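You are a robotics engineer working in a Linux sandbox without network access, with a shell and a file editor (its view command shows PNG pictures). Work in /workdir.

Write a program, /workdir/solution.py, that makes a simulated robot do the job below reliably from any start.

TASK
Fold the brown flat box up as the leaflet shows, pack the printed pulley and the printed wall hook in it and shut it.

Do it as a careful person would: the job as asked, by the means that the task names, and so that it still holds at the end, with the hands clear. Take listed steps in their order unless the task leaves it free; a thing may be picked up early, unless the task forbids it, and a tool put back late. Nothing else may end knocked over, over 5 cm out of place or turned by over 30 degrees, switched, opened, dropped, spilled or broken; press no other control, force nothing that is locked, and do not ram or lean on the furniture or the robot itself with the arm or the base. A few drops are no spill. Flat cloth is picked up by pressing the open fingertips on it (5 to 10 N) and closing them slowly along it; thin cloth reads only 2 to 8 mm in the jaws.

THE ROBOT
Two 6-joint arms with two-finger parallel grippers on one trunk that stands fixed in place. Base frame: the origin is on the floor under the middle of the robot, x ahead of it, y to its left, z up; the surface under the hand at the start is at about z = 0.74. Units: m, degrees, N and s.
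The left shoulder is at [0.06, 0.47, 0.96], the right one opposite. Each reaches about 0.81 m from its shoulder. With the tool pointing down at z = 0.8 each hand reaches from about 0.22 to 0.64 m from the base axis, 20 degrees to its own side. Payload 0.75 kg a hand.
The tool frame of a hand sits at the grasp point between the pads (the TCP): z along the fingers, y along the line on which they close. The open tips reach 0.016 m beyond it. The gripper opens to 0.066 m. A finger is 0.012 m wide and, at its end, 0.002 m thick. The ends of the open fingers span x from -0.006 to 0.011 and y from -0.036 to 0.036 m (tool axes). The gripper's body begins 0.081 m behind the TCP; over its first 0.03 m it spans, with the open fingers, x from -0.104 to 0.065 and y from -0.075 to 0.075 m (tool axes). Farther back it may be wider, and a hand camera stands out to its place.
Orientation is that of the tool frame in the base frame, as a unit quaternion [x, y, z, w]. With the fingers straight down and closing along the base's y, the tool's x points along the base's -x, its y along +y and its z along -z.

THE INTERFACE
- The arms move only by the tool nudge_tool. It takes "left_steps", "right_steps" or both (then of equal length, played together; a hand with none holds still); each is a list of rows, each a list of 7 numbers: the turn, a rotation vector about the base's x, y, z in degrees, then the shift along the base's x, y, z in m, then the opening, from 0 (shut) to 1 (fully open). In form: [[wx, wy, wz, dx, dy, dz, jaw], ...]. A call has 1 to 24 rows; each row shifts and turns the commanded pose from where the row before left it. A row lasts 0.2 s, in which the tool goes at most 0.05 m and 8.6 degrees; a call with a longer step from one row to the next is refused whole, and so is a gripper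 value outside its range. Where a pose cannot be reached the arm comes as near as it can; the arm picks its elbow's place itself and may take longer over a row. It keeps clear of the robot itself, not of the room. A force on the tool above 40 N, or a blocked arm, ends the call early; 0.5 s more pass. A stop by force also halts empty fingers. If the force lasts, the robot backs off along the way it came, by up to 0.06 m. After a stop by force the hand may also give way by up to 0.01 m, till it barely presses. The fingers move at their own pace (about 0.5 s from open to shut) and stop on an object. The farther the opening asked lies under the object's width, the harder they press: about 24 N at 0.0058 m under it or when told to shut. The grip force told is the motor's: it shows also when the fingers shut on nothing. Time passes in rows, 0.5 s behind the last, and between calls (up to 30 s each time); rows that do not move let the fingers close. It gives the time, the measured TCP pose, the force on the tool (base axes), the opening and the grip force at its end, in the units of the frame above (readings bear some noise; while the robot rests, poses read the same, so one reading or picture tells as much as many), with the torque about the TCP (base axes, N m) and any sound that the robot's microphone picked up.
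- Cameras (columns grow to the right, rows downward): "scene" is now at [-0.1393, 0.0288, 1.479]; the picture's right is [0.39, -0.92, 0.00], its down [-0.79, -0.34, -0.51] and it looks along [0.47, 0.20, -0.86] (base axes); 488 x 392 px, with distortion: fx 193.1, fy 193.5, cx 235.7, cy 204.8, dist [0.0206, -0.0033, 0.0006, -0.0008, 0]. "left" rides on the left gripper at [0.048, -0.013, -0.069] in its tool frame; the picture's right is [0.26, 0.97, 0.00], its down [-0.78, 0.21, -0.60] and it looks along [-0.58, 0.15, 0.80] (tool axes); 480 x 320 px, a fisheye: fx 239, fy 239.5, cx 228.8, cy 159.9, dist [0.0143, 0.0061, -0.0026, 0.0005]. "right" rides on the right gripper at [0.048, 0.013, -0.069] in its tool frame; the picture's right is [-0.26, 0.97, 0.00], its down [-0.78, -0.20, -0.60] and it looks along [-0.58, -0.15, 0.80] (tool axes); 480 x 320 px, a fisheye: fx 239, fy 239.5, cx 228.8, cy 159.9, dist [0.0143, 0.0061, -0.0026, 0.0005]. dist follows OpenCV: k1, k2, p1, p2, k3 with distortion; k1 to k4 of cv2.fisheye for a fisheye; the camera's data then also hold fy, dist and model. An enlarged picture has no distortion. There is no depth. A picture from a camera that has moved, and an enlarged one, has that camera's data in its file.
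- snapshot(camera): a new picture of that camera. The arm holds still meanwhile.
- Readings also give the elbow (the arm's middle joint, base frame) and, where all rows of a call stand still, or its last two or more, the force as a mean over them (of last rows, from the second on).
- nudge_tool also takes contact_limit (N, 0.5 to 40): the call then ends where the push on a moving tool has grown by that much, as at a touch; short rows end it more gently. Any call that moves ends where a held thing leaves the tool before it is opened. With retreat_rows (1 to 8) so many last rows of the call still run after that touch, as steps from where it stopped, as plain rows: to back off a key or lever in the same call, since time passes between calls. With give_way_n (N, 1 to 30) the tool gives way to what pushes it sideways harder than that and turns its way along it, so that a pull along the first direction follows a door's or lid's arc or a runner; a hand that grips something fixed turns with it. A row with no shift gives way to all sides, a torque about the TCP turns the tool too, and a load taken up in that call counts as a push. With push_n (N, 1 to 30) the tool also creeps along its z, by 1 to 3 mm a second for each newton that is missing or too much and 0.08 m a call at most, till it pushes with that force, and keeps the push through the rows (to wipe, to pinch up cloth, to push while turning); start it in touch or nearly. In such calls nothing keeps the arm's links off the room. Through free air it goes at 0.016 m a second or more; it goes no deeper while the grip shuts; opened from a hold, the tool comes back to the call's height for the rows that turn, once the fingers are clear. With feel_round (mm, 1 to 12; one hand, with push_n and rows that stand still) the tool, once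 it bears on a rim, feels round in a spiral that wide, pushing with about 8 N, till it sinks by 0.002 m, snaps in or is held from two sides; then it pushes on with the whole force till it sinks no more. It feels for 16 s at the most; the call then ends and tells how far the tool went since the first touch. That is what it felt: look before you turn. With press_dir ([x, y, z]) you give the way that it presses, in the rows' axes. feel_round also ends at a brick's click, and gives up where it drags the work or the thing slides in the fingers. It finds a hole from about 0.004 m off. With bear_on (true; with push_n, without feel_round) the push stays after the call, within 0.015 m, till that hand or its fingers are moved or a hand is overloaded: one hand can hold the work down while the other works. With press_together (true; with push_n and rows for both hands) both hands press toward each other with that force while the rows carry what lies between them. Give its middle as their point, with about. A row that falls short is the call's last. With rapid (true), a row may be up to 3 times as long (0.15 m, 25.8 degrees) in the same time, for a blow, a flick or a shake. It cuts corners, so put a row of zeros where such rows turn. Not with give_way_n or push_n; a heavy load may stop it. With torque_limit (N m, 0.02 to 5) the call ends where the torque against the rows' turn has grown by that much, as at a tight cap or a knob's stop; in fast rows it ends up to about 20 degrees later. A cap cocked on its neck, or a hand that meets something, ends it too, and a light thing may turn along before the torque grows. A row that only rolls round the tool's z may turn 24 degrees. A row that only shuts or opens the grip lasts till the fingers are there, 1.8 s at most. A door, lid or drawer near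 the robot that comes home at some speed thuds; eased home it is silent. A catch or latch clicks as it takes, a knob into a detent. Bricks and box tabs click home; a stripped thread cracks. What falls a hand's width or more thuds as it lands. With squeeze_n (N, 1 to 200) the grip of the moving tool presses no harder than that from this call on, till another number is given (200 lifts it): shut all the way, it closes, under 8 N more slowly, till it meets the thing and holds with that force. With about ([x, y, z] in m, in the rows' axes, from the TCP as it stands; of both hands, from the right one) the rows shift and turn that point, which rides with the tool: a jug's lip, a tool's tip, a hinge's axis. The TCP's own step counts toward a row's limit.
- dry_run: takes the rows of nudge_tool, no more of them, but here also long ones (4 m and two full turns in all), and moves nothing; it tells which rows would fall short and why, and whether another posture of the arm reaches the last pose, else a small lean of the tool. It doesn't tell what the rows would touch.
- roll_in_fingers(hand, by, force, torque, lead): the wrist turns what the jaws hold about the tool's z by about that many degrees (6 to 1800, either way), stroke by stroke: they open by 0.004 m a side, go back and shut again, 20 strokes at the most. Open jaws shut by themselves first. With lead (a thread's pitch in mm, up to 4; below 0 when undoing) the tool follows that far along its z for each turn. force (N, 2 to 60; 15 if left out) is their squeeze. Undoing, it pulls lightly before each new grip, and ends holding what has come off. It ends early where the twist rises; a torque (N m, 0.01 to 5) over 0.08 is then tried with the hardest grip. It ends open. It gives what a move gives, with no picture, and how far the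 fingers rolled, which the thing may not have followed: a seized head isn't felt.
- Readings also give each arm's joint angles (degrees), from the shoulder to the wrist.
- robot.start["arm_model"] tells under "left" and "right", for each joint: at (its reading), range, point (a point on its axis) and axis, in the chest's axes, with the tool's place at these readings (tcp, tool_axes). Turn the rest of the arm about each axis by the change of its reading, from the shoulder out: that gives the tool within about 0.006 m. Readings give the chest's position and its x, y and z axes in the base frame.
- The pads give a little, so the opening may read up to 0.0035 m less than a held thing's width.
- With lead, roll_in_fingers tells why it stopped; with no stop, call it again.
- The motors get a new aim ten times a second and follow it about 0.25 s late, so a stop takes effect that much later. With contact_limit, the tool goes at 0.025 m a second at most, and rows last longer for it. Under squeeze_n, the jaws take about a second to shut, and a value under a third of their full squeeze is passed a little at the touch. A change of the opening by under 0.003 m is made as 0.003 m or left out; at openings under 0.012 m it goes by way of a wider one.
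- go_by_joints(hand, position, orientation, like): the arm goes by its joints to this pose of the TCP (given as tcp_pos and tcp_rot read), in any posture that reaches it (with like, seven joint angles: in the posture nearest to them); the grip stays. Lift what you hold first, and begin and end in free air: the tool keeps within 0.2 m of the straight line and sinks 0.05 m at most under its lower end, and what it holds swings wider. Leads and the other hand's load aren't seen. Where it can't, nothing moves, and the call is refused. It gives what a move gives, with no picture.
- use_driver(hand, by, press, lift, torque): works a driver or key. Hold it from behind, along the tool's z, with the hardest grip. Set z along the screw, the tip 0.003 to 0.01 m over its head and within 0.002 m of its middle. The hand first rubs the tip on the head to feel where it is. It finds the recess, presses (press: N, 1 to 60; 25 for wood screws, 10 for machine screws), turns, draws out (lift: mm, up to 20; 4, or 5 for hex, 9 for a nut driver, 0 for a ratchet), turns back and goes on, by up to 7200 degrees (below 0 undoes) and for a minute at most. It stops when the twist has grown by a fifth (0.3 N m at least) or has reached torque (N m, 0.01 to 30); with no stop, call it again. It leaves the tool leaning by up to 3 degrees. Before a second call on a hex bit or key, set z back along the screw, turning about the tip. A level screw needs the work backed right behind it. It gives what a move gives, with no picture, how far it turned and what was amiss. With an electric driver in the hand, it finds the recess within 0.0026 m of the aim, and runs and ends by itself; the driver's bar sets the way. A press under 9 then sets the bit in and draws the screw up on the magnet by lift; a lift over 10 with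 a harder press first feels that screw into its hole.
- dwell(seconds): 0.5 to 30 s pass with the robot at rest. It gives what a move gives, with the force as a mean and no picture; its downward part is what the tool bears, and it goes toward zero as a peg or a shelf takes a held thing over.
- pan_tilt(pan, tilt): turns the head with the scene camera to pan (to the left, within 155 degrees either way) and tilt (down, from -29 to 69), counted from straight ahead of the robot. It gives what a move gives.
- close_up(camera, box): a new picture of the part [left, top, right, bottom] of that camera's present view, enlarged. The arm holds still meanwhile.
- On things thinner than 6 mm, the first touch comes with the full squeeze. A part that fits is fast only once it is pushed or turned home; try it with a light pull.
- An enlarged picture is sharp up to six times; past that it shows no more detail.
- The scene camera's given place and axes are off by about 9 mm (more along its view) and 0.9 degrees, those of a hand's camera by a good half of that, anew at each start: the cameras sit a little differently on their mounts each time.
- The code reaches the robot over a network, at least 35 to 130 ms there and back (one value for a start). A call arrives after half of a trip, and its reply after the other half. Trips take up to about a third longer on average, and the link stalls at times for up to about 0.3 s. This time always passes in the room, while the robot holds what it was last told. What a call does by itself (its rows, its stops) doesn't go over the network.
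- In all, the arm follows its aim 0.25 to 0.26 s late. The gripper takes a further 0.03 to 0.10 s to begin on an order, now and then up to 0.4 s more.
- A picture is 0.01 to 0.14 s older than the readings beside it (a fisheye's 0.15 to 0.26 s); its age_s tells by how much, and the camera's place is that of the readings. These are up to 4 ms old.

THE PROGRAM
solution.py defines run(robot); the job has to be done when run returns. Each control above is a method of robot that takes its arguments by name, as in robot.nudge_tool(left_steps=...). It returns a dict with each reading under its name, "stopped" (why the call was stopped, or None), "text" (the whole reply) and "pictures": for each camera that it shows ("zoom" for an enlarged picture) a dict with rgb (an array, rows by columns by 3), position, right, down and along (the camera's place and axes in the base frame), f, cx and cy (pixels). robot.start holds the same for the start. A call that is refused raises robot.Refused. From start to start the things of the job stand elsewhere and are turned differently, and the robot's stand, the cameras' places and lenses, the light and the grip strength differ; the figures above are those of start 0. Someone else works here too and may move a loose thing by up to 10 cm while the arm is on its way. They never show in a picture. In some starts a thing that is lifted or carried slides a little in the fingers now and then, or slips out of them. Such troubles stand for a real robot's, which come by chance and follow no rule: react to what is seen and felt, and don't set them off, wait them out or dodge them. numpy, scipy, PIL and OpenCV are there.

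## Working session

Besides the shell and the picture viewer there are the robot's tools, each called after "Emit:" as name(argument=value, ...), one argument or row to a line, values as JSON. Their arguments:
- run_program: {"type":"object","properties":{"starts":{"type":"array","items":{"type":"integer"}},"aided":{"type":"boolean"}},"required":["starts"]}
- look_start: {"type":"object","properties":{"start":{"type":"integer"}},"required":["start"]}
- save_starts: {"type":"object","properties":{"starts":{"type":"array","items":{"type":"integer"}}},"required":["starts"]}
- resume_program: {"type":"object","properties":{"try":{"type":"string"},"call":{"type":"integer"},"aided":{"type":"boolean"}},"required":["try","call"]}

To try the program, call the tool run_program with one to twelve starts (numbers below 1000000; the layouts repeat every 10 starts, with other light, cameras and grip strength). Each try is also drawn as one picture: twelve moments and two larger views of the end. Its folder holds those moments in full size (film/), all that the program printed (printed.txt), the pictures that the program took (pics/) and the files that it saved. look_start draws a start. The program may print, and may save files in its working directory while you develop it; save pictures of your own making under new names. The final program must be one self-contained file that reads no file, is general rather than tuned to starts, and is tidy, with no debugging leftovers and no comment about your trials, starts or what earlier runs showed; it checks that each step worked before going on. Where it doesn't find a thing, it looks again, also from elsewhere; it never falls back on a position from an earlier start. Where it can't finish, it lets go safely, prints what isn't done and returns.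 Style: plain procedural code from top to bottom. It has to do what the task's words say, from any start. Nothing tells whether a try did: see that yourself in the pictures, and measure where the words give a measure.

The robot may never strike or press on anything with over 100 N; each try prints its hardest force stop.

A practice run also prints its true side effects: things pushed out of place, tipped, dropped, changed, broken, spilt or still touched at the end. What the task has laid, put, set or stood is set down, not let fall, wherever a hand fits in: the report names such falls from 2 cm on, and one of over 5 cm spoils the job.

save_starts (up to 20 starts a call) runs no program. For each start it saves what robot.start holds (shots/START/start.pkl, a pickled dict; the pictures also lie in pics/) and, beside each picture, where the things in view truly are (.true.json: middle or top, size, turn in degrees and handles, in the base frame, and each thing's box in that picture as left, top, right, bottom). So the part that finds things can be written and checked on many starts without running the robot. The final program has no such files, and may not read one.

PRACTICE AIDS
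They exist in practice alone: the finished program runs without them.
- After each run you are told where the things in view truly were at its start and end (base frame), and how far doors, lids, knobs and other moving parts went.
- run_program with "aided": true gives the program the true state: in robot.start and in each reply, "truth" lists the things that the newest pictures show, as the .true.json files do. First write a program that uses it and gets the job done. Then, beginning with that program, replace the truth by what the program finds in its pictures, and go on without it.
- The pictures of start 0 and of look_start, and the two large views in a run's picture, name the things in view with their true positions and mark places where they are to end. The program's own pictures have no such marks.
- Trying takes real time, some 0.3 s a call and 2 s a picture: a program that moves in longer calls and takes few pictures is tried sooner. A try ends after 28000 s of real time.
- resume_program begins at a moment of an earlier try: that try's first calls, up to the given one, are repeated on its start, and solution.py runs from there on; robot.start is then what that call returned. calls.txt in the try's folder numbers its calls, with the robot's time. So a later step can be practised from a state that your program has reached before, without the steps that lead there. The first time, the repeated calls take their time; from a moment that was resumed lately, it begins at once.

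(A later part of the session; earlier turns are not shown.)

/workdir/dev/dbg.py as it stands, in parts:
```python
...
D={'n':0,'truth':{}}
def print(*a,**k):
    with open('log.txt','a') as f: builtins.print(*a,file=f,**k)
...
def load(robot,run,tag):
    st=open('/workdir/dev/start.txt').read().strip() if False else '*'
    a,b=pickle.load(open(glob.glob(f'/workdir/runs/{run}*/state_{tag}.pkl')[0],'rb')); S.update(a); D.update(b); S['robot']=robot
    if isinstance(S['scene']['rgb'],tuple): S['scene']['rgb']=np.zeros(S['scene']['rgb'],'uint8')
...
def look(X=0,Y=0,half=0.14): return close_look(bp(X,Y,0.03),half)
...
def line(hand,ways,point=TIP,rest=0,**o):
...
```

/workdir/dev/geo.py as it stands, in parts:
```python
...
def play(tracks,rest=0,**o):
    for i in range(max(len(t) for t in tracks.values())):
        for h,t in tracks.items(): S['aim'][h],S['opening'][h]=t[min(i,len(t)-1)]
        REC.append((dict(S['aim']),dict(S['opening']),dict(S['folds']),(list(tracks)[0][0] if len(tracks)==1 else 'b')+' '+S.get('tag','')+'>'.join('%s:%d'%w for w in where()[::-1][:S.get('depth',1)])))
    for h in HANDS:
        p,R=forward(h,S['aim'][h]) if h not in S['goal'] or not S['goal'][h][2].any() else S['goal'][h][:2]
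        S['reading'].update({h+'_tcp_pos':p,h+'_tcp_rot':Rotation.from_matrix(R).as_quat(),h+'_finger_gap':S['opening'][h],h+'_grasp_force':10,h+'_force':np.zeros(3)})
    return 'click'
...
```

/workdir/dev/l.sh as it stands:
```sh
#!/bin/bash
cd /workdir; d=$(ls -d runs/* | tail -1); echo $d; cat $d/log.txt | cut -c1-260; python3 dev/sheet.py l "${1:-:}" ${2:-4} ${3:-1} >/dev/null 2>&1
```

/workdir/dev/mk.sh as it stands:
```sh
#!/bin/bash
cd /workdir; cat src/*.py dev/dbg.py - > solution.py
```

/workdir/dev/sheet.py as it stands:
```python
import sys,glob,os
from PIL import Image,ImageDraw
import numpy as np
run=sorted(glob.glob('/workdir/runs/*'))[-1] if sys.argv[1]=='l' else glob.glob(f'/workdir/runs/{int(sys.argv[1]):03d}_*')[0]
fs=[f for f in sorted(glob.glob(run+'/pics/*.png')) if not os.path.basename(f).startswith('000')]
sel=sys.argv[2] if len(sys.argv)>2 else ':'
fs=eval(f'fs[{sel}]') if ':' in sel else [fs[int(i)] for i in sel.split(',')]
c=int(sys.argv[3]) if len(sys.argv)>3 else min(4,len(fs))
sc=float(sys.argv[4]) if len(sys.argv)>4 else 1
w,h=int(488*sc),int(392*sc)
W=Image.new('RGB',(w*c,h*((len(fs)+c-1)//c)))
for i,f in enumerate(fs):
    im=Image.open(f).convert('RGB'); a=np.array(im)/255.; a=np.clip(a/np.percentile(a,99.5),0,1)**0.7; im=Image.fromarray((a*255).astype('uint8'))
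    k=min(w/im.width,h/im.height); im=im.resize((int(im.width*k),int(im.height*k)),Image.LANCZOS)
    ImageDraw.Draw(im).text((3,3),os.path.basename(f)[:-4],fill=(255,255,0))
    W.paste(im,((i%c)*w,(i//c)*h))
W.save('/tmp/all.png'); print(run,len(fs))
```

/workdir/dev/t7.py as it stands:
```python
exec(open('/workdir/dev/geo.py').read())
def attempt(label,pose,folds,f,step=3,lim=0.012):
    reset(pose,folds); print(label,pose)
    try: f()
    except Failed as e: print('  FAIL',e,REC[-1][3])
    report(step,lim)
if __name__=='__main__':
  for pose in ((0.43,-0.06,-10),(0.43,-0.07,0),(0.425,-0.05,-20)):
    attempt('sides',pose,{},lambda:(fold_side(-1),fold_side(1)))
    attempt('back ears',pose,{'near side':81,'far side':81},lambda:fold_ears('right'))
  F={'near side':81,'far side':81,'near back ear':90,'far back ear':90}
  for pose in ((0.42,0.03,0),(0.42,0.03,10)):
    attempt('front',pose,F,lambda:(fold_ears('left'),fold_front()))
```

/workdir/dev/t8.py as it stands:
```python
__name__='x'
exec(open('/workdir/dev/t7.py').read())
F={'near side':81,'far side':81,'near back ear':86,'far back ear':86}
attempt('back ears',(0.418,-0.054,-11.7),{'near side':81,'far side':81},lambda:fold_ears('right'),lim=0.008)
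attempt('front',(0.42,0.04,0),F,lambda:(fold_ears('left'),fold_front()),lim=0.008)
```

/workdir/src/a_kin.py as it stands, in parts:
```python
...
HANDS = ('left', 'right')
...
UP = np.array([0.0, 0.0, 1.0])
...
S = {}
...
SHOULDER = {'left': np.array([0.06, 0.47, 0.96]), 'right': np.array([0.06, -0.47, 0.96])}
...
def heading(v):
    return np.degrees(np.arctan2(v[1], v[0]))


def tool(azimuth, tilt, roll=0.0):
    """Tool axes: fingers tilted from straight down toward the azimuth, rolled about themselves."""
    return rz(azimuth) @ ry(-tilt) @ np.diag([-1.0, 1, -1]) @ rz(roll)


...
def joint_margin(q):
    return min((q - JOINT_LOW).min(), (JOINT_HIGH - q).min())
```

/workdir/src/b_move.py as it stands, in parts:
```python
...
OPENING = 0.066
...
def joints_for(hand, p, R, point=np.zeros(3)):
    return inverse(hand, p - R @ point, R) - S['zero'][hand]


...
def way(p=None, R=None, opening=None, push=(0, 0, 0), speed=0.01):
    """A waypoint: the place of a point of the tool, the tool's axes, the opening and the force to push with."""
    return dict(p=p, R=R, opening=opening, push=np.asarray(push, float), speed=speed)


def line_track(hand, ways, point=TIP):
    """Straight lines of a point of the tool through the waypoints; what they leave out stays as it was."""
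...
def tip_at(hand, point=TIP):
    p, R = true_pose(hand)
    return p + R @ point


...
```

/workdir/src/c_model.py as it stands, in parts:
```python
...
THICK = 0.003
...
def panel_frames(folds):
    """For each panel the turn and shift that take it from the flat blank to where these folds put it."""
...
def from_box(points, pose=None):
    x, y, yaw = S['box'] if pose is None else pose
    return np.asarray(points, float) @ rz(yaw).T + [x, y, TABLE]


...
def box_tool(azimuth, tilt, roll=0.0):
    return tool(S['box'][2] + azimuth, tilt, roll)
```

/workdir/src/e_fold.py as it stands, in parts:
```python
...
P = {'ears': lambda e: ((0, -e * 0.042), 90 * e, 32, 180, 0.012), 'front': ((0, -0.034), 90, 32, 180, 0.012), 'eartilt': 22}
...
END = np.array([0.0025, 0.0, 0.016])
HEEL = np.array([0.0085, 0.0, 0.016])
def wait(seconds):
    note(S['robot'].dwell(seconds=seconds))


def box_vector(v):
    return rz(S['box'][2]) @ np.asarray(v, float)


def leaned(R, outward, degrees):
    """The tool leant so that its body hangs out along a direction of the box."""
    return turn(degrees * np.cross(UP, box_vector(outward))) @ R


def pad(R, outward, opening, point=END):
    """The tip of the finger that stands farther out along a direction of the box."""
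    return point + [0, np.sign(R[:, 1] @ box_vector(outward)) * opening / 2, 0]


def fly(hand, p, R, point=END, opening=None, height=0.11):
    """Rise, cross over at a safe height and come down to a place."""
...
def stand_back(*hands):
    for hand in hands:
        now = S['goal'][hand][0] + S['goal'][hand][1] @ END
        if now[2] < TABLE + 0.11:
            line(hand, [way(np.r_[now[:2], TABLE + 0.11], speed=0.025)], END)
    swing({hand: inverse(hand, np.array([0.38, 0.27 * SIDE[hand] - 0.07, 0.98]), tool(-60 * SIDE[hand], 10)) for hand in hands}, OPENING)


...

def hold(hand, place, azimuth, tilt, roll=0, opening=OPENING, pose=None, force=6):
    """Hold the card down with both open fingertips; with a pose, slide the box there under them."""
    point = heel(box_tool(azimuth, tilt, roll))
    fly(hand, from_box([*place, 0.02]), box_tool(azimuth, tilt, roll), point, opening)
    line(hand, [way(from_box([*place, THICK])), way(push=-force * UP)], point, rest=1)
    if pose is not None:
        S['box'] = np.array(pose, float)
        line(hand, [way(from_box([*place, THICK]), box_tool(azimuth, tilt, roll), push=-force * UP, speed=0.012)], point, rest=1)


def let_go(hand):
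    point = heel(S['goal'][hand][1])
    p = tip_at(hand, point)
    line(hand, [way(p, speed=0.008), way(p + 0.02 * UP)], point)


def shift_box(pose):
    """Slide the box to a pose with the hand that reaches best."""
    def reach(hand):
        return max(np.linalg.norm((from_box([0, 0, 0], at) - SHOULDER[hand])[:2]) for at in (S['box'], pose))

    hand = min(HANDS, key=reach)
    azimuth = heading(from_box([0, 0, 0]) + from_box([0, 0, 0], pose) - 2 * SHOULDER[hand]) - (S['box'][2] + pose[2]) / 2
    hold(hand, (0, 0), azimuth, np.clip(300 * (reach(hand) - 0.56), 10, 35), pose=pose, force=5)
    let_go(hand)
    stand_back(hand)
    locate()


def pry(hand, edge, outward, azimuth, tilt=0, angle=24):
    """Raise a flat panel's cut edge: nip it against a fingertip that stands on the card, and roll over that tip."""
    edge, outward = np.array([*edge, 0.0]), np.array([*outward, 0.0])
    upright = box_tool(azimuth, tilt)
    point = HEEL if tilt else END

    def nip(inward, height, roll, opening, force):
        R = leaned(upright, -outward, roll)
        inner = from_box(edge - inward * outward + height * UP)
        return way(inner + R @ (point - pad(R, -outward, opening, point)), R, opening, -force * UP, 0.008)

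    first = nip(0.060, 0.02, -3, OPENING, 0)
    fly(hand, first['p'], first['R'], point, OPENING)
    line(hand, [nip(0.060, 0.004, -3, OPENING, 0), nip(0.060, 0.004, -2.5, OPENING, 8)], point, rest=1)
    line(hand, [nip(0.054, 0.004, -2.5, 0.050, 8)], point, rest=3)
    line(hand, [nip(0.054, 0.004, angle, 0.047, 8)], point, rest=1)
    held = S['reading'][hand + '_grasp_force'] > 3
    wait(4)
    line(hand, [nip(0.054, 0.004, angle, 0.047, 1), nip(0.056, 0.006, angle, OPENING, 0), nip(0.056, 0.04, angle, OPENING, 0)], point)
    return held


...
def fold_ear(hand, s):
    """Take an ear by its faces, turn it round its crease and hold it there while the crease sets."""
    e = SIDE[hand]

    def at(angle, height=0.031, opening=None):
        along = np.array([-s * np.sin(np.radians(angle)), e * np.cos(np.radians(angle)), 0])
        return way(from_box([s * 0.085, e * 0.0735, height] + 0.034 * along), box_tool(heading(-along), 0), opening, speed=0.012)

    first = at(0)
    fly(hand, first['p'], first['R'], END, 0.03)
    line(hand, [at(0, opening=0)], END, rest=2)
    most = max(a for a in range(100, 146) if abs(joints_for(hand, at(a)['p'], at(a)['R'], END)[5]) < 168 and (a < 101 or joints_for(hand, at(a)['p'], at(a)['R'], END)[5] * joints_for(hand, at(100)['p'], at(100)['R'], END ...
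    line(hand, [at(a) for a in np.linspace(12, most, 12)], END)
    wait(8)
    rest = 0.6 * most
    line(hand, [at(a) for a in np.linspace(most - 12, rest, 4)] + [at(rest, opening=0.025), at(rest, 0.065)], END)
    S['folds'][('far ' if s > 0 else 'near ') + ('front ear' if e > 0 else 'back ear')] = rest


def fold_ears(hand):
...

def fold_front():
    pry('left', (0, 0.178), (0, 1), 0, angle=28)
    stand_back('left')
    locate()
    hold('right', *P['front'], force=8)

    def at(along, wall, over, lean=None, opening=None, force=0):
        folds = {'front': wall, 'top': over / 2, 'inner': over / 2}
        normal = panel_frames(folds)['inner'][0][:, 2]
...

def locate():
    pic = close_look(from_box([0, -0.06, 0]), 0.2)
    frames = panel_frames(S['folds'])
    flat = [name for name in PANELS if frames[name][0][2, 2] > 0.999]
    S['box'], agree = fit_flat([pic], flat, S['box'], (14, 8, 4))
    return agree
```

Emit:
resume_program(
  try="025_start6",
  call=137,
  aided=true,
)

```text
start 6: the program ran to its end; ended at 426 s after 71 calls; force stops 0; side effects: none; picture: runs/026_start6/film.png
truly, at the start (base frame, m): brown flat box middle [0.434, 0.014, 0.741], turned 170.0 degrees; printed pulley middle [0.653, 0.134, 0.749], turned 99.0 degrees; brown flat box inside top [0.434, 0.012, 0.743], turned 170.0 degrees; printed wall hook middle [0.566, -0.216, 0.749], turned -100.0 degrees; brown flat box lid middle [0.4, -0.18, 0.741], turned to 0.0 degrees (shut 90.0, open 0.0); brown flat box lid flap middle [0.384, -0.269, 0.741], turned to 0.0 degrees (shut 90.0, open 0.0); brown flat box right lid wing middle [0.306, -0.166, 0.741], turned to 0.0 degrees (shut 90.0, open 0.0); planet gear middle [0.385, 0.695, 0.752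], turned 101.0 degrees; brown flat box left lid wing middle [0.494, -0.199, 0.741], turned to 0.0 degrees (shut 90.0, open 0.0); brown flat box back wall middle [0.417, -0.086, 0.741], turned to -0.0 degrees (shut 90.0, open 0.0); planet gear middle [0.41, 0.772, 0.752], turned 112.0 degrees; brown flat box right back ear middle [0.313, -0.067, 0.741], turned to 0.0 degrees (shut 90.0, open 0.0); brown flat box left back ear middle [0.521, -0.103, 0.741], turned to 0.0 degrees (shut 90.0, open 0.0); sun gear middle [0.385, 0.535, 0.769], turned -83.0 degrees; brown flat box right side middle [0.33, 0.032, 0.741], turned to -0.0 degrees (shut 90.0, open 0.0); ring gear middle [0.56, 0.715, 0.748], turned -90.0 degrees
truly, at the end (base frame, m): brown flat box middle [0.433, 0.029, 0.741], turned 173.0 degrees; printed pulley middle [0.653, 0.134, 0.749], turned 99.0 degrees; brown flat box inside top [0.433, 0.027, 0.743], turned 173.0 degrees; printed wall hook middle [0.566, -0.216, 0.749], turned -100.0 degrees; brown flat box inner wall middle [0.443, 0.106, 0.802], turned to 7.4 degrees (shut 90.0, open 0.0); brown flat box wall top middle [0.445, 0.127, 0.785], turned to 74.9 degrees (shut 90.0, open 0.0); brown flat box right front ear middle [0.377, 0.107, 0.775], turned to 96.0 degrees (shut 90.0, open 0.0); brown flat box front wall middle [0.444, 0.117, 0.762], turned to 59.7 degrees (shut 90.0, open 0.0); brown flat box lid flap middle [0.397, -0.256, 0.742], turned to 0.0 degrees (shut 90.0, open 0.0); brown flat box left front ear middle [0.507, 0.09, 0.776], turned to 97.6 degrees (shut 90.0, open 0.0); brown flat box right side middle [0.342, 0.041, 0.763], turned to 65.3 degrees (shut 90.0, open 0.0); folded teal t-shirt middle [0.392, -0.515, 0.771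], turned -89.0 degrees; pin cap middle [0.375, 0.345, 0.746], turned 90.0 degrees; folded teal t-shirt middle [0.395, -0.511, 0.75], turned -91.0 degrees; gear crank middle [0.445, 0.372, 0.754], turned -90.0 degrees; brown flat box lid middle [0.408, -0.166, 0.741], turned to -0.0 degrees (shut 90.0, open 0.0)
truly, parts that move: brown flat box lid turns from 90 (shut) to 0 (open) degrees: 0 at the start, -0.1 to 0 on the way, -0 at the end; brown flat box lid flap turns from 90 (shut) to 0 (open) degrees: 0 at the start, 0 to 0 on the way, 0 at the end; brown flat box right lid wing turns from 90 (shut) to 0 (open) degrees: 0 at the start, 0 to 0.1 on the way, 0.1 at the end; brown flat box left lid wing turns from 90 (shut) to 0 (open) degrees: 0 at the start, 0 to 0 on the way, 0 at the end; brown flat box back wall turns from 90 (shut) to 0 (open) degrees: -0 at the start, -0 to 0.1 on the way, 0 at the end; brown flat box right back ear turns from 90 (shut) to 0 (open) degrees: 0 at the start, -1.8 to 140.5 on the way, 82.2 at the end; brown flat box left back ear turns from 90 (shut) to 0 (open) degrees: 0 at the start, -1.3 to 142.1 on the way, 83.2 at the end; brown flat box right side turns from 90 (shut) to 0 (open) degrees: -0 at the start, -0 to 88.7 on the way, 65.3 at the end
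```

```bash
cd /workdir; dev/l.sh 3: 5 0.75
```

```text
runs/026_start6
140 hold:4 r [-1 2 4] e [-1 2 1] F [2 4 15] g66/0 box [2 3 1] 0/0
141 hold:7 r [6 -3 4] e [6 -3 1] F [-12 -23 15] g66/0 box [11 -11 1] -7/0
145 located [0.428 0.033 -6.916] 65 box [3 2 1] -0/0 sN=80 sF=79 bN=83 bF=84 t=282
148 hold:4 r [-1 -41 3] e [-1 1 0] F [-1 -2 16] g12/0 box [2 3 1] -0/0
151 fold_ear:10 l [-86 108 28] e [-1 0 -3] F [3 -2 8] g3/22 box [2 3 1] -0/0
152 fold_ear:12 l [-56 57 32] e [-0 1 1] F [-10 9 6] g2/22 box [2 3 1] -0/0 fN=120
154 fold_ear:15 l [-52 85 62] e [1 1 -3] F [-1 1 -9] g25/0 box [4 2 1] -0/0 fN=71
158 fold_ear:10 l [85 109 28] e [-0 2 -3] F [-13 7 4] g2/22 box [4 2 1] -0/0 sF=86
159 fold_ear:12 l [65 45 30] e [-0 -1 -1] F [18 -12 8] g2/22 box [4 2 1] -0/0 fF=146
161 fold_ear:15 l [51 76 58] e [-0 1 -7] F [0 -0 -8] g25/0 box [4 2 1] -0/0 sF=80 fF=86
166 located [0.429 0.033 -7.360] 85 box [2 2 1] 0/0 sN=81 sF=80 fN=71 fF=86 bN=82 bF=83 t=346
169 pry:13 l [-2 153 -0] e [-2 2 -3] F [-10 6 17] g65/0 box [2 2 2] 0/0
170 pry:14 l [-2 150 0] e [-2 1 -3] F [-3 2 20] g56/14 box [2 3 1] 0/0
171 pry:15 l [-1 147 14] e [-1 2 -1] F [-16 14 20] g52/9 box [3 1 1] 0/0 T=17 I=18
173 pry:18 l [-0 153 50] e [-0 1 -6] F [-0 1 -8] g66/0 box [3 -4 2] 0/0 T=3 I=5
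176 located [0.431 0.028 -7.659] 65 box [1 1 2] 1/0 sN=81 sF=80 fN=71 fF=86 bN=82 bF=83 T=3 I=5 t=366
179 hold:4 r [-1 -32 4] e [-1 2 1] F [1 2 18] g12/0 box [2 1 1] 1/0
182 fold_front:15 l [16 173 3] e [1 4 -2] F [-12 7 6] g66/0 box [2 1 1] 1/0 T=5 I=7
184 fold_front:16 l [17 82 80] e [2 1 -0] F [-15 8 3] g66/1 box [2 1 1] 1/0 sN=74 fN=86 F=79 T=12 I=12
187 fold_front:18 l [14 147 51] e [-1 -2 -0] F [2 -1 6] g66/0 box [2 1 1] 1/0 fN=71 F=44 T=6 I=7
189 fold_front:20 l [16 145 35] e [1 -0 1] F [-11 3 5] g66/0 box [2 1 1] 1/0
191 fold_front:21 l [15 66 66] e [0 3 -3] F [-18 11 5] g65/0 box [2 1 1] 1/0 sF=77 fN=108 fF=122 F=96 T=13 I=11
194 fold_front:24 l [16 47 55] e [1 3 -1] F [-19 13 8] g65/0 box [2 1 1] 1/0 sN=68 sF=69 fN=147 fF=149 F=105 T=42 I=16
196 fold_front:26 l [16 46 39] e [1 -6 6] F [-14 7 9] g66/0 box [2 1 1] 1/0 sN=65 sF=65 fN=168 fF=168 F=107 T=92 I=13
198 fold_front:28 l [17 65 26] e [2 -4 5] F [-15 11 6] g34/1 box [2 1 1] 1/0 F=96 T=120
200 fold_front:29 l [17 69 26] e [2 -4 6] F [14 -12 0] g18/20 box [2 1 1] 1/0 fN=166 fF=166 F=89 T=139 I=8
202 fold_front:31 l [15 75 65] e [0 2 -5] F [0 0 -8] g40/0 box [2 1 1] 1/0 fN=110 fF=110 F=67 T=83
```

View /tmp/all.png

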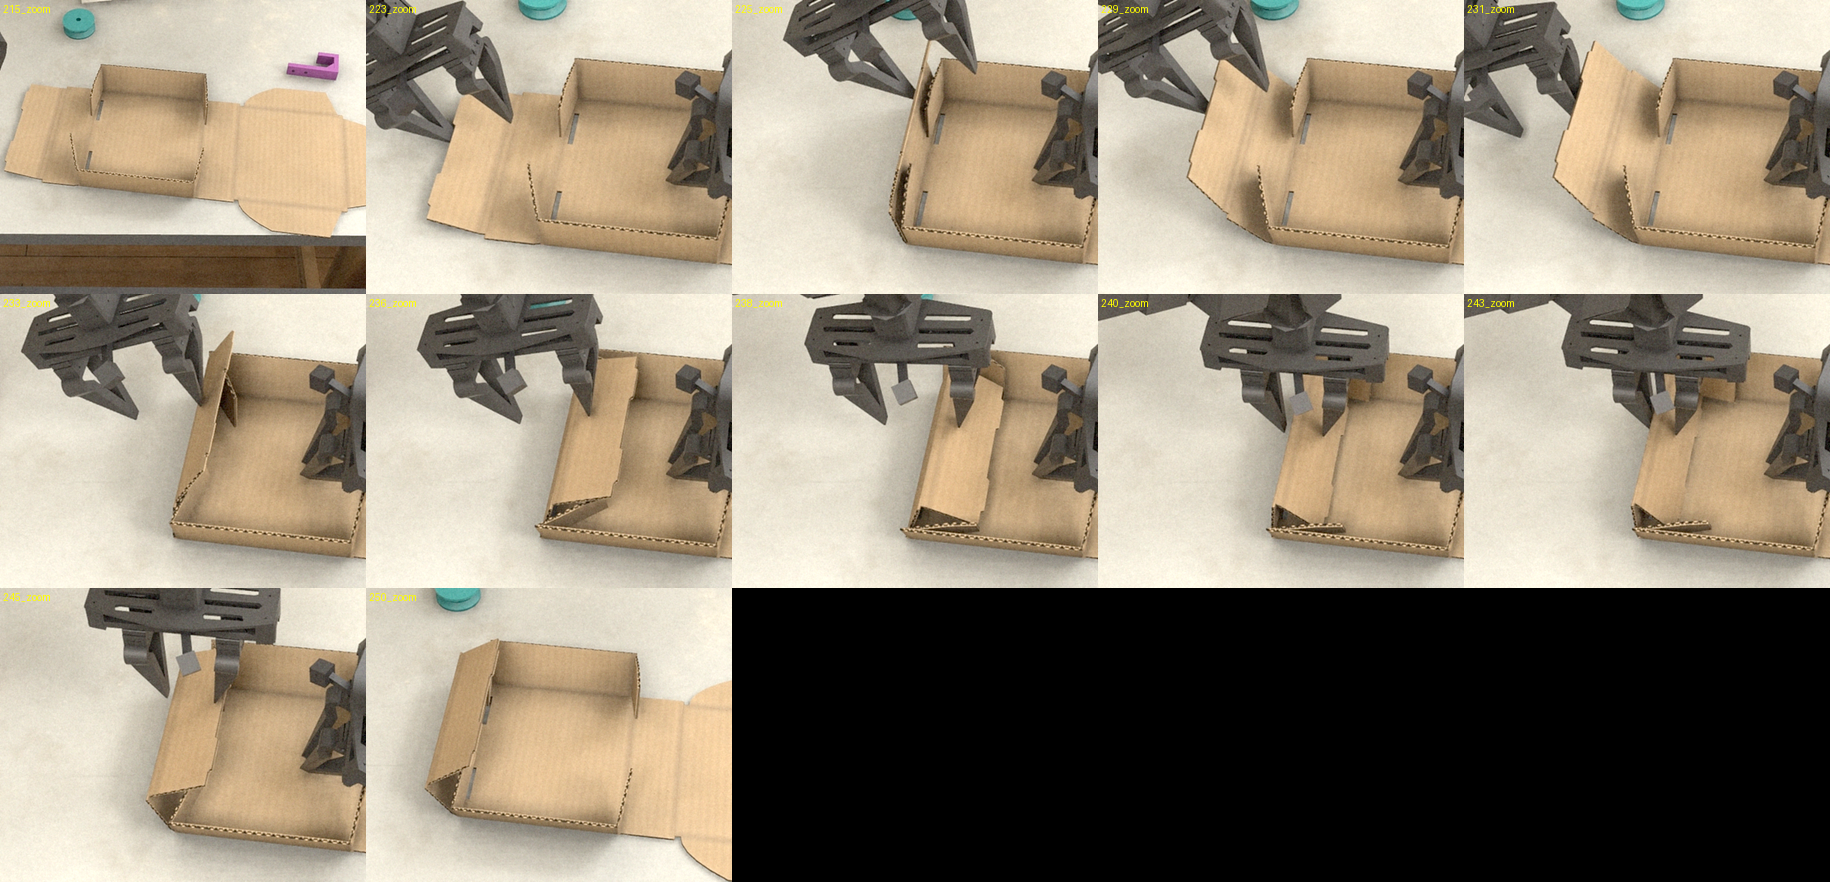

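```bash
cd /workdir; python3 - <<'EOF'
s=open('src/e_fold.py').read()
a=s.index('    most = max(a for a'); b=s.index('    line(hand, [at(a) for a in np.linspace(12, most')
s=s[:a]+'''    most = 100
    while most < 128 and joint_margin(joints_for(hand, at(most)['p'], at(most)['R'], END)) > 3:
        most += 1
'''+s[b:]
a=s.index('def fold_front('); b=s.index('def locate(')
s=s[:a]+'''def on_inner_wall(along, wall, over):
    """A point of the inner wall's outer face and the way into the card there (box frame), for these two bends."""
    A, a = panel_frames({'front': wall, 'top': over / 2, 'inner': over / 2})['inner']
    return A @ [0.0, 0.1316 + along, 0] + a, A[:, 2]


def curl_front():
    """Raise the front wall by the inner wall's end, which bends the inner wall over toward the box."""
    def at(along, wall, over, force=0.0):
        p, normal = on_inner_wall(along, wall, over)
        return way(from_box(p), push=force * box_vector(normal), speed=0.006)

    R = leaned(box_tool(0, 0), (0, 1, 0), 35)
    tip = pad(R, (0, 1, 0), OPENING)
    fly('left', from_box([0, 0.187, 0.015]), R, tip, OPENING)
    line('left', [way(from_box([0, 0.187, 0.0015]), speed=0.006), at(0.037, 1, 4)], tip)
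    for wall, over in ((12, 12), (25, 25), (38, 40), (50, 55), (60, 70), (67, 85), (72, 100)):
        line('left', [at(0.038, wall, over, over / 40)], tip)
    wait(6)
    line('left', [at(0.038, 60, 80), at(0.038, 45, 55), at(0.038, 30, 40)], tip)
    S['folds'].update(front=45, top=28, inner=28)


def lock_front():
    """One finger outside the front wall, the other rolls the inner wall down till its tabs click."""
    def span(along, wall, over, outside, height, force=0.0):
        p, normal = on_inner_wall(along, wall, over)
        back = np.array([0, 0.0782 + outside, height])
        lean = np.degrees(np.arctan2(p[2] - back[2], back[1] - p[1]))
        return way(from_box((p + back) / 2), leaned(box_tool(0, 0), (0, 1, 0), lean), np.linalg.norm(p - back),
                   force * normal[2] * UP, 0.005)

    first = span(0.036, 32, 40, 0.105, 0.040)
    line('left', [way(first['p'] + 0.04 * UP, first['R'], speed=0.02), way(first['p'])], END)
    for w in ((0.036, 50, 57, 0.072, 0.048), (0.036, 65, 68, 0.048, 0.050, 0.5), (0.036, 78, 82, 0.022, 0.046, 1.5),
              (0.035, 86, 98, 0.005, 0.038, 2.5), (0.034, 88, 115, 0.002, 0.034, 3), (0.033, 89, 132, 0.001, 0.028, 3),
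              (0.032, 90, 150, 0, 0.023, 3), (0.030, 90, 165, 0, 0.021, 3), (0.030, 90, 180, 0, 0.020)):
        line('left', [span(*w)], END)
    text = line('left', [way(opening=0)], END, rest=4)
    S['folds'].update(front=90, top=90, inner=90)
    line('left', [way(opening=0.03), way(from_box([0, 0.0735, 0.07]))], END)


def fold_front():
    pry('left', (0, 0.178), (0, 1), 0, angle=28)
    stand_back('left')
    locate()
    hold('right', *P['front'], force=8)
    curl_front()
    lock_front()
    let_go('right')
    stand_back(*HANDS)


'''+s[b:]
a=s.index('def shift_box('); b=s.index('def pry(')
s=s[:a]+'''def together(ways, point):
    """Both hands go through their waypoints in step."""
    tracks = {hand: line_track(hand, ways[hand], point) for hand in ways}
    n = max(len(track) for track in tracks.values())
    for hand, track in tracks.items():
        table = np.array([[*S['aim'][hand], S['opening'][hand]]] + [[*q, opening] for q, opening in track])
        steps = np.column_stack([np.interp(np.linspace(0, 1, n + 1)[1:], np.linspace(0, 1, len(table)), column) for column in table.T])
        tracks[hand] = [(step[:6], step[6]) for step in steps]
    return play(tracks, rest=1)


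def shift_box(pose):
    """Slide the box to a pose, with one hand on its bottom and one on its lid."""
    places = {'left': (0, 0.02), 'right': (0, -0.19)}
    tools = {}
    for hand, place in places.items():
        ends = [(from_box([*place, 0], at) - SHOULDER[hand])[:2] for at in (S['box'], pose)]
        tools[hand] = tool(heading(sum(ends)), np.clip(300 * (max(map(np.linalg.norm, ends)) - 0.55), 10, 38))
        fly(hand, from_box([*place, 0.02]), tools[hand], HEEL, 0.008)
    together({hand: [way(from_box([*place, THICK])), way(push=-4 * UP)] for hand, place in places.items()}, HEEL)
    S['box'] = np.array(pose, float)
    goals = {hand: from_box([*place, THICK]) for hand, place in places.items()}
    together({hand: [way(goal, push=-4 * UP, speed=0.012)] for hand, goal in goals.items()}, HEEL)
    together({hand: [way(goal + (goal - tip_at(hand, HEEL)) * [1, 1, 0], push=-4 * UP)] for hand, goal in goals.items()}, HEEL)
    together({hand: [way(tip_at(hand, HEEL)), way(tip_at(hand, HEEL) + 0.02 * UP)] for hand in HANDS}, HEEL)
    stand_back(*HANDS)
    locate()


'''+s[b:]
s=s.replace(""", opening=OPENING, pose=None, force=6):
    \"\"\"Hold the card down with both open fingertips; with a pose, slide the box there under them.\"\"\"""",""", opening=OPENING, force=6):
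    \"\"\"Hold the card down with the fingertips.\"\"\"""")
a=s.index("    if pose is not None:\n        S['box']"); b=s.index('\n\ndef let_go')
s=s[:a]+s[b:]
open('src/e_fold.py','w').write(s)
EOF
python3 dev/t8.py | grep -v rfing;  dev/mk.sh <<'EOF'
def run(robot):
    load(robot,'025_start6',137)
    try:
        shift_box((0.42,0.045,0))
        fold_ears('left')
        D['film']=['lock_front']; D['at']=(0,0.08,0.11)
        fold_front()
        look()
    except Failed as e: print('FAILED',e); look()
EOF
```

```text
back ears (0.418, -0.054, -11.7)
rows 162
front (0.42, 0.04, 0)
rows 402
```

Emit:
resume_program(
  try="025_start6",
  call=137,
  aided=true,
)

```text
start 6: the program ran to its end; ended at 416 s after 72 calls; force stops 1, the hardest at 40 N; side effects: print box is still touched; print box inner is still touched; picture: runs/027_start6/film.png
truly, at the start (base frame, m): brown flat box middle [0.434, 0.014, 0.741], turned 170.0 degrees; printed pulley middle [0.653, 0.134, 0.749], turned 99.0 degrees; brown flat box inside top [0.434, 0.012, 0.743], turned 170.0 degrees; printed wall hook middle [0.566, -0.216, 0.749], turned -100.0 degrees; brown flat box lid middle [0.4, -0.18, 0.741], turned to 0.0 degrees (shut 90.0, open 0.0); brown flat box lid flap middle [0.384, -0.269, 0.741], turned to 0.0 degrees (shut 90.0, open 0.0); brown flat box right lid wing middle [0.306, -0.166, 0.741], turned to 0.0 degrees (shut 90.0, open 0.0); planet gear middle [0.385, 0.695, 0.752], turned 101.0 degrees; brown flat box left lid wing middle [0.494, -0.199, 0.741], turned to 0.0 degrees (shut 90.0, open 0.0); brown flat box back wall middle [0.417, -0.086, 0.741], turned to -0.0 degrees (shut 90.0, open 0.0); planet gear middle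 [0.41, 0.772, 0.752], turned 112.0 degrees; brown flat box right back ear middle [0.313, -0.067, 0.741], turned to 0.0 degrees (shut 90.0, open 0.0); brown flat box left back ear middle [0.521, -0.103, 0.741], turned to 0.0 degrees (shut 90.0, open 0.0); sun gear middle [0.385, 0.535, 0.769], turned -83.0 degrees; brown flat box right side middle [0.33, 0.032, 0.741], turned to -0.0 degrees (shut 90.0, open 0.0); ring gear middle [0.56, 0.715, 0.748], turned -90.0 degrees
truly, at the end (base frame, m): brown flat box middle [0.437, 0.03, 0.741], turned 177.0 degrees; printed pulley middle [0.653, 0.134, 0.749], turned 99.0 degrees; brown flat box inside top [0.437, 0.028, 0.743], turned 177.0 degrees; printed wall hook middle [0.566, -0.216, 0.749], turned -100.0 degrees; brown flat box wall top middle [0.442, 0.1, 0.791], turned to 52.4 degrees (shut 90.0, open 0.0); brown flat box inner wall middle [0.44, 0.074, 0.795], turned to 29.0 degrees (shut 90.0, open 0.0); brown flat box front wall middle [0.442, 0.105, 0.766], turned to 93.4 degrees (shut 90.0, open 0.0); brown flat box back wall middle [0.431, -0.071, 0.742], turned to 0.2 degrees (shut 90.0, open 0.0); brown flat box left front ear middle [0.5, 0.087, 0.769], turned to 114.6 degrees (shut 90.0, open 0.0); brown flat box right back ear middle [0.374, -0.044, 0.769], turned to 82.0 degrees (shut 90.0, open 0.0); brown flat box left back ear middle [0.491, -0.05, 0.769], turned to 83.3 degrees (shut 90.0, open 0.0); brown flat box right front ear middle [0.382, 0.094, 0.769], turned to 114.6 degrees (shut 90.0, open 0.0); brown flat box right side middle [0.352, 0.035, 0.765], turned to 81.1 degrees (shut 90.0, open 0.0); brown flat box left side middle [0.523, 0.024, 0.765], turned to 81.1 degrees (shut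 90.0, open 0.0); brown flat box lid middle [0.426, -0.166, 0.742], turned to -0.2 degrees (shut 90.0, open 0.0); brown flat box right lid wing middle [0.33, -0.164, 0.742], turned to 0.7 degrees (shut 90.0, open 0.0)
truly, parts that move: brown flat box lid turns from 90 (shut) to 0 (open) degrees: 0 at the start, -0.2 to 0 on the way, -0.2 at the end; brown flat box lid flap turns from 90 (shut) to 0 (open) degrees: 0 at the start, 0 to 0.5 on the way, 0.5 at the end; brown flat box right lid wing turns from 90 (shut) to 0 (open) degrees: 0 at the start, 0 to 0.8 on the way, 0.7 at the end; brown flat box left lid wing turns from 90 (shut) to 0 (open) degrees: 0 at the start, 0 to 0.4 on the way, 0.4 at the end; brown flat box back wall turns from 90 (shut) to 0 (open) degrees: -0 at the start, -0 to 0.2 on the way, 0.2 at the end; brown flat box right back ear turns from 90 (shut) to 0 (open) degrees: 0 at the start, 0 to 83 on the way, 82 at the end; brown flat box left back ear turns from 90 (shut) to 0 (open) degrees: 0 at the start, 0 to 84 on the way, 83.3 at the end; brown flat box right side turns from 90 (shut) to 0 (open) degrees: -0 at the start, -0 to 82.7 on the way, 81.1 at the end
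```

```bash
cd /workdir; dev/l.sh 4: 6 0.62
```

```text
runs/027_start6
149 located [0.431 0.036 -2.717] 77 box [2 2 2] 1/0 sN=81 sF=79 bN=83 bF=84 t=286
152 hold:4 r [-1 -40 3] e [-1 2 0] F [-2 -2 16] g12/0 box [3 3 1] 1/0
155 fold_ear:10 l [-86 108 29] e [-1 0 -2] F [-5 5 5] g3/22 box [3 3 1] 1/0
156 fold_ear:14 l [-59 55 33] e [-1 2 2] F [-15 17 8] g2/22 box [3 3 1] -0/0 fN=127
158 fold_ear:17 l [-52 83 62] e [0 1 -3] F [-0 1 -8] g25/0 box [4 2 1] -0/0 fN=75
162 fold_ear:10 l [85 109 29] e [-0 2 -2] F [-11 7 5] g2/22 box [4 2 1] -0/0 sF=87
163 fold_ear:14 l [58 53 31] e [-1 0 0] F [-23 19 3] g2/22 box [4 2 1] -0/0 fF=128
165 fold_ear:17 l [52 83 60] e [-0 1 -5] F [-1 -0 -8] g25/0 box [4 2 1] -0/0 sF=80 fF=76
170 located [0.433 0.036 -3.189] 78 box [2 1 2] 0/0 sN=81 sF=80 fN=75 fF=76 bN=82 bF=83 t=349
173 pry:13 l [-1 154 0] e [-1 3 -2] F [6 -2 18] g66/0 box [2 1 1] 0/0
174 pry:14 l [-2 152 0] e [-2 3 -3] F [-6 7 20] g55/11 box [2 4 2] 0/0
175 pry:15 l [0 148 14] e [0 3 -1] F [-14 15 20] g48/1 box [3 0 1] 0/0 T=12 I=21
177 pry:18 l [-0 152 50] e [-0 1 -5] F [-0 0 -8] g66/0 box [3 -6 2] 0/0 T=0 I=7
180 located [0.434 0.030 -3.469] 77 box [1 0 2] 0/0 sN=81 sF=80 fN=75 fF=76 bN=82 bF=83 I=7 t=369
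183 hold:4 r [-1 -33 3] e [-1 1 0] F [2 0 19] g12/0 box [2 1 1] 0/0
186 curl_front:9 l [1 174 3] e [1 5 -2] F [-11 9 6] g66/1 box [2 1 1] 0/0 I=9
187 curl_front:11 l [1 168 25] e [1 2 -3] F [0 1 -11] g66/1 box [2 1 1] 0/0 F=10 T=6 I=13
188 curl_front:11 l [1 153 52] e [1 2 -3] F [0 1 -10] g66/1 box [2 1 1] 0/0 F=24 T=9 I=16
189 curl_front:11 l [2 130 72] e [2 3 -2] F [-0 2 -9] g66/0 box [2 1 1] 0/0 sN=79 F=44
190 curl_front:11 l [2 102 84] e [2 1 2] F [-14 10 3] g66/1 box [2 1 1] 0/0 sN=76 sF=76 fN=82 fF=81 F=65
191 curl_front:11 l [1 78 79] e [1 1 -1] F [-12 10 4] g66/0 box [2 1 1] 0/0 fN=88 fF=88 F=83 T=7 I=14
192 curl_front:11 l [2 63 71] e [2 3 0] F [-12 11 7] g66/0 box [2 1 1] 0/0 fN=107 fF=106 F=94 T=10 I=16
193 curl_front:11 l [2 52 62] e [2 1 3] F [-12 11 12] g65/0 box [2 1 1] 0/0 fN=113 fF=112 T=38 I=20
195 curl_front:13 l [-0 137 65] e [-0 0 -1] F [16 -7 -6] g66/0 box [2 1 1] 0/0 sN=74 fN=76 fF=77 F=54 T=21 I=9
196 lock_front:10 l [0 159 54] e [0 1 1] F [1 -0 6] g66/0 box [2 1 1] 0/0
198 lock_front:14 l [1 126 64] e [1 1 -0] F [-12 6 4] g60/0 box [2 1 1] 0/0 sF=74 fN=80 fF=80 F=63
200 lock_front:14 l [2 101 65] e [2 1 0] F [-13 9 3] g60/0 box [2 1 1] 0/0 fN=87 fF=87 F=82 T=23
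202 lock_front:14 l [2 77 58] e [2 2 1] F [-6 6 7] g54/1 box [2 1 1] 0/0 sF=75 fN=103 fF=103 F=94 T=34 I=15
204 lock_front:14 l [4 68 52] e [4 6 6] F [-19 19 14] g46/0 box [3 1 1] 0/0 sN=78 sF=78 fN=112 fF=112 T=44 I=27
206 lock_front:14 l [4 64 52] e [4 3 14] F [-19 20 22] g38/0 box [3 1 1] 0/0 sN=80 sF=80 fN=114 fF=114 T=49 I=30
   ! 208 ['stops so far: 1, the hardest at 40 N', 'stopped in row 2 (left hand): the force on the tool passed its limit at 40 N (the readings are from after the stop); the commanded pose is now the measured one']
FAILED a move was stopped: stopped in row 2 (left hand): the force on the tool passed its limit at 40 N (the readings are from after the stop); the commanded pose is now the measured one
```

```bash
cd /workdir; python3 - <<'EOF'
s=open('src/e_fold.py').read()
s=s.replace("0.047, 8)","0.045, 8)").replace("0.047, 1)","0.045, 1)")
a=s.index("    for wall, over in ((12, 12)"); b=s.index('def lock_front(')
s=s[:a]+'''    line('left', [at(0.036, wall, over, min(wall / 30, 2)) for wall, over in ((10, 15), (24, 22), (38, 25), (52, 25), (66, 25), (80, 25))], tip)
    wait(6)
    line('left', [at(0.036, wall, 20) for wall in (65, 50, 35)], tip)
    S['folds'].update(front=46, top=6, inner=6)


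def crease_top():
    """Take the inner wall by its faces and bend it over on the lowered front wall, so that it stays bent."""
    def at(wall, over, force=0.0, along=0.019, opening=None):
        p, normal = on_inner_wall(along, wall, over)
        return way(from_box(p + 0.0015 * normal), leaned(box_tool(0, 0), (0, 1, 0), 90 - wall - over), opening, -force * UP, 0.007)

    line('left', [at(46, 12, along=0.06), at(46, 12), at(46, 12, opening=0)], END, rest=2)
    for w in ((40, 35, 2), (28, 65, 4), (12, 95, 6), (2, 120, 6), (0, 134, 6)):
        line('left', [at(*w)], END)
    wait(8)
    line('left', [at(12, 110, 2), at(28, 90), at(42, 80), at(42, 80, opening=0.025), at(42, 80, along=0.065)], END)
    S['folds'].update(front=42, top=40, inner=40)


'''+s[b:]
a=s.index("    first = span(0.036, 32"); b=s.index("        line('left', [span(*w)], END)")
s=s[:a]+'''    first = span(0.036, 35, 75, 0.068, 0.030)
    fly('left', first['p'], first['R'], END, first['opening'])
    for w in ((0.036, 50, 85, 0.040, 0.026), (0.036, 65, 90, 0.018, 0.032), (0.036, 78, 95, 0.008, 0.035, 0.5),
              (0.035, 86, 100, 0.003, 0.036, 1.5), (0.034, 88, 115, 0.002, 0.034, 3), (0.033, 89, 132, 0.001, 0.028, 3),
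              (0.032, 90, 150, 0, 0.023, 3), (0.030, 90, 165, 0, 0.021, 3), (0.030, 90, 180, 0, 0.020)):
'''+s[b:]
s=s.replace("""    curl_front()
    lock_front()
""","""    curl_front()
    let_go('right')
    stand_back('right')
    crease_top()
    stand_back('left')
    locate()
    hold('right', *P['front'], force=8)
    lock_front()
""")
open('src/e_fold.py','w').write(s)
EOF
sed -i 's/(0.42,0.04,0)/(0.42,0.08,0)/' dev/t8.py; python3 dev/t8.py | grep -v rfing;  dev/mk.sh <<'EOF'
def run(robot):
    load(robot,'027_start6',170)
    try:
        shift_box((0.42,0.085,0))
        D['film']=['lock_front','crease_top']; D['at']=(0,0.08,0.11)
        fold_front()
        look()
    except Failed as e: print('FAILED',e); look()
EOF
```

```text
back ears (0.418, -0.054, -11.7)
rows 162
front (0.42, 0.08, 0)
rows 515
```

Emit:
resume_program(
  try="027_start6",
  call=170,
  aided=true,
)

```text
start 6: the program ran to its end; ended at 486 s after 80 calls; force stops 1, the hardest at 43 N; side effects: print box is still touched; print box inner is still touched; picture: runs/028_start6/film.png
truly, at the start (base frame, m): brown flat box middle [0.434, 0.014, 0.741], turned 170.0 degrees; printed pulley middle [0.653, 0.134, 0.749], turned 99.0 degrees; brown flat box inside top [0.434, 0.012, 0.743], turned 170.0 degrees; printed wall hook middle [0.566, -0.216, 0.749], turned -100.0 degrees; brown flat box lid middle [0.4, -0.18, 0.741], turned to 0.0 degrees (shut 90.0, open 0.0); brown flat box lid flap middle [0.384, -0.269, 0.741], turned to 0.0 degrees (shut 90.0, open 0.0); brown flat box right lid wing middle [0.306, -0.166, 0.741], turned to 0.0 degrees (shut 90.0, open 0.0); planet gear middle [0.385, 0.695, 0.752], turned 101.0 degrees;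 brown flat box left lid wing middle [0.494, -0.199, 0.741], turned to 0.0 degrees (shut 90.0, open 0.0); brown flat box back wall middle [0.417, -0.086, 0.741], turned to -0.0 degrees (shut 90.0, open 0.0); planet gear middle [0.41, 0.772, 0.752], turned 112.0 degrees; brown flat box right back ear middle [0.313, -0.067, 0.741], turned to 0.0 degrees (shut 90.0, open 0.0); brown flat box left back ear middle [0.521, -0.103, 0.741], turned to 0.0 degrees (shut 90.0, open 0.0); sun gear middle [0.385, 0.535, 0.769], turned -83.0 degrees; brown flat box right side middle [0.33, 0.032, 0.741], turned to -0.0 degrees (shut 90.0, open 0.0); ring gear middle [0.56, 0.715, 0.748], turned -90.0 degrees
truly, at the end (base frame, m): brown flat box middle [0.435, 0.063, 0.741], turned 179.0 degrees; printed pulley middle [0.653, 0.134, 0.749], turned 99.0 degrees; brown flat box inside top [0.435, 0.061, 0.743], turned 179.0 degrees; printed wall hook middle [0.566, -0.216, 0.749], turned -100.0 degrees; brown flat box wall top middle [0.436, 0.138, 0.793], turned to 9.3 degrees (shut 90.0, open 0.0); brown flat box inner wall middle [0.436, 0.113, 0.795], turned to 82.9 degrees (shut 90.0, open 0.0); brown flat box front wall middle [0.436, 0.139, 0.766], turned to 91.6 degrees (shut 90.0, open 0.0); brown flat box back wall middle [0.434, -0.038, 0.742], turned to 0.1 degrees (shut 90.0, open 0.0); brown flat box left front ear middle [0.494, 0.128, 0.77], turned to 103.6 degrees (shut 90.0, open 0.0); brown flat box right back ear middle [0.374, -0.013, 0.77], turned to 82.0 degrees (shut 90.0, open 0.0); brown flat box left back ear middle [0.494, -0.014, 0.77], turned to 83.2 degrees (shut 90.0, open 0.0); brown flat box right front ear middle [0.379, 0.134, 0.771], turned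 to 96.9 degrees (shut 90.0, open 0.0); brown flat box right side middle [0.349, 0.064, 0.765], turned to 79.2 degrees (shut 90.0, open 0.0); brown flat box left side middle [0.521, 0.062, 0.765], turned to 79.1 degrees (shut 90.0, open 0.0); brown flat box lid middle [0.432, -0.133, 0.742], turned to -0.2 degrees (shut 90.0, open 0.0); brown flat box right lid wing middle [0.337, -0.135, 0.742], turned to 0.7 degrees (shut 90.0, open 0.0)
truly, parts that move: brown flat box lid turns from 90 (shut) to 0 (open) degrees: 0 at the start, -0.2 to 0 on the way, -0.2 at the end; brown flat box lid flap turns from 90 (shut) to 0 (open) degrees: 0 at the start, 0 to 0.5 on the way, 0.5 at the end; brown flat box right lid wing turns from 90 (shut) to 0 (open) degrees: 0 at the start, 0 to 0.8 on the way, 0.7 at the end; brown flat box left lid wing turns from 90 (shut) to 0 (open) degrees: 0 at the start, 0 to 0.4 on the way, 0.4 at the end; brown flat box back wall turns from 90 (shut) to 0 (open) degrees: -0 at the start, -0.8 to 0.2 on the way, 0.1 at the end; brown flat box right back ear turns from 90 (shut) to 0 (open) degrees: 0 at the start, 0 to 82.2 on the way, 82 at the end; brown flat box left back ear turns from 90 (shut) to 0 (open) degrees: 0 at the start, 0 to 84 on the way, 83.2 at the end; brown flat box right side turns from 90 (shut) to 0 (open) degrees: -0 at the start, -0 to 82.7 on the way, 79.2 at the end
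```

```bash
cd /workdir; dev/l.sh 2: 7 0.55
```

```text
runs/028_start6
182 located [0.427 0.077 -0.464] 88 box [2 2 1] 0/0 sN=81 sF=79 fN=74 fF=76 bN=82 bF=83 t=367
185 pry:13 l [-1 152 0] e [-1 1 -2] F [-2 2 16] g65/0 box [2 2 1] 0/0
186 pry:14 l [-2 151 0] e [-2 3 -3] F [-12 9 18] g56/13 box [2 4 1] 0/0
187 pry:15 l [-0 148 14] e [-0 4 -1] F [-14 16 23] g50/9 box [3 1 2] 0/0 T=15 I=19
189 pry:18 l [-1 152 50] e [-1 1 -5] F [0 1 -9] g66/0 box [2 -4 2] 0/0 T=2 I=5
192 located [0.428 0.073 -0.425] 72 box [1 0 2] 0/0 sN=81 sF=79 fN=74 fF=76 bN=82 bF=83 T=2 I=5 t=387
195 hold:4 r [-1 -33 3] e [-1 1 0] F [5 5 17] g12/0 box [1 0 1] 0/0
198 curl_front:9 l [1 173 2] e [1 5 -2] F [-10 8 5] g66/0 box [1 0 1] 0/0 I=7
200 curl_front:10 l [0 76 91] e [0 -1 0] F [-11 9 3] g66/0 box [1 0 1] 0/0 sN=76 sF=75 fN=87 fF=87 F=80 T=11 I=14
202 curl_front:12 l [0 142 63] e [0 -1 0] F [2 -2 6] g66/0 box [1 0 1] 0/0 fN=75 fF=76 F=45 T=4 I=8
206 crease_top:6 l [2 124 57] e [2 -0 -1] F [-12 5 2] g2/21 box [2 0 2] 0/0
208 crease_top:8 l [2 122 56] e [2 -0 -0] F [-11 6 5] g2/22 box [2 0 2] 0/0 F=41 T=13 I=19
210 crease_top:8 l [1 124 46] e [1 2 -3] F [-10 10 5] g2/22 box [3 0 2] 1/0 F=25 T=16 I=50
212 crease_top:8 l [-1 125 27] e [-1 3 -8] F [-10 11 5] g2/22 box [1 0 2] 1/0 F=7 T=15 I=84
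214 crease_top:8 l [-1 120 19] e [-1 2 -6] F [-12 13 9] g2/22 box [0 0 2] 1/0 F=0 T=12 I=110
216 crease_top:8 l [-1 116 15] e [-1 2 -6] F [-14 16 12] g2/22 box [0 0 2] 1/0 T=10 I=125
219 crease_top:10 l [1 80 94] e [1 1 -2] F [-16 20 2] g25/0 box [3 -7 1] 1/0 F=22 T=5 I=76
223 located [0.427 0.064 0.889] 57 box [4 2 1] 0/0 sN=76 sF=75 fN=75 fF=76 bN=82 bF=83 F=22 T=5 I=76 t=453
226 hold:4 r [0 -33 4] e [0 1 1] F [-8 -8 19] g12/0 box [4 2 1] 0/0
229 lock_front:14 l [3 108 49] e [3 7 0] F [-14 16 12] g57/1 box [5 2 1] 0/0 F=29
231 lock_front:14 l [9 82 68] e [9 3 18] F [-8 13 10] g48/0 box [8 -1 1] -2/0 sN=74 fN=81 fF=81 F=65
233 lock_front:14 l [12 67 67] e [12 -0 19] F [-7 10 11] g45/0 box [8 -1 1] -2/0 fN=86 fF=86 F=78
235 lock_front:14 l [13 61 63] e [13 -0 19] F [-7 11 23] g45/0 box [8 -1 1] -2/0 fN=88 fF=89 F=83 I=73
237 lock_front:14 l [12 54 60] e [12 -7 22] F [-8 9 22] g42/0 box [8 -1 1] -2/0 fN=99 fF=100 F=91
239 lock_front:14 l [12 54 58] e [12 -8 28] F [-12 12 25] g35/3 box [8 -1 1] -2/0 sN=76 fN=102 fF=104 F=93 I=75
241 lock_front:14 l [12 56 56] e [12 -10 33] F [-12 13 29] g28/6 box [8 -1 1] -2/0 sF=77 fN=105 T=8
243 lock_front:14 l [13 59 56] e [13 -10 35] F [9 -7 22] g20/6 box [8 -1 1] -2/0 fF=105
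245 lock_front:14 l [13 61 56] e [13 -12 36] F [-15 14 29] g16/15 box [8 -1 1] -2/0 sN=78 I=78
247 lock_front:15 l [13 65 55] e [13 -8 35] F [-9 11 35] g5/22 box [8 -1 1] -2/0 sF=79 fN=108 fF=108 T=16 I=73
   ! 249 ['stops so far: 1, the hardest at 43 N', 'stopped in row 1 (left hand): the force on the tool passed its limit at 43 N (the readings are from after the stop); the commanded pose is now the measured one']
FAILED a move was stopped: stopped in row 1 (left hand): the force on the tool passed its limit at 43 N (the readings are from after the stop); the commanded pose is now the measured one
```

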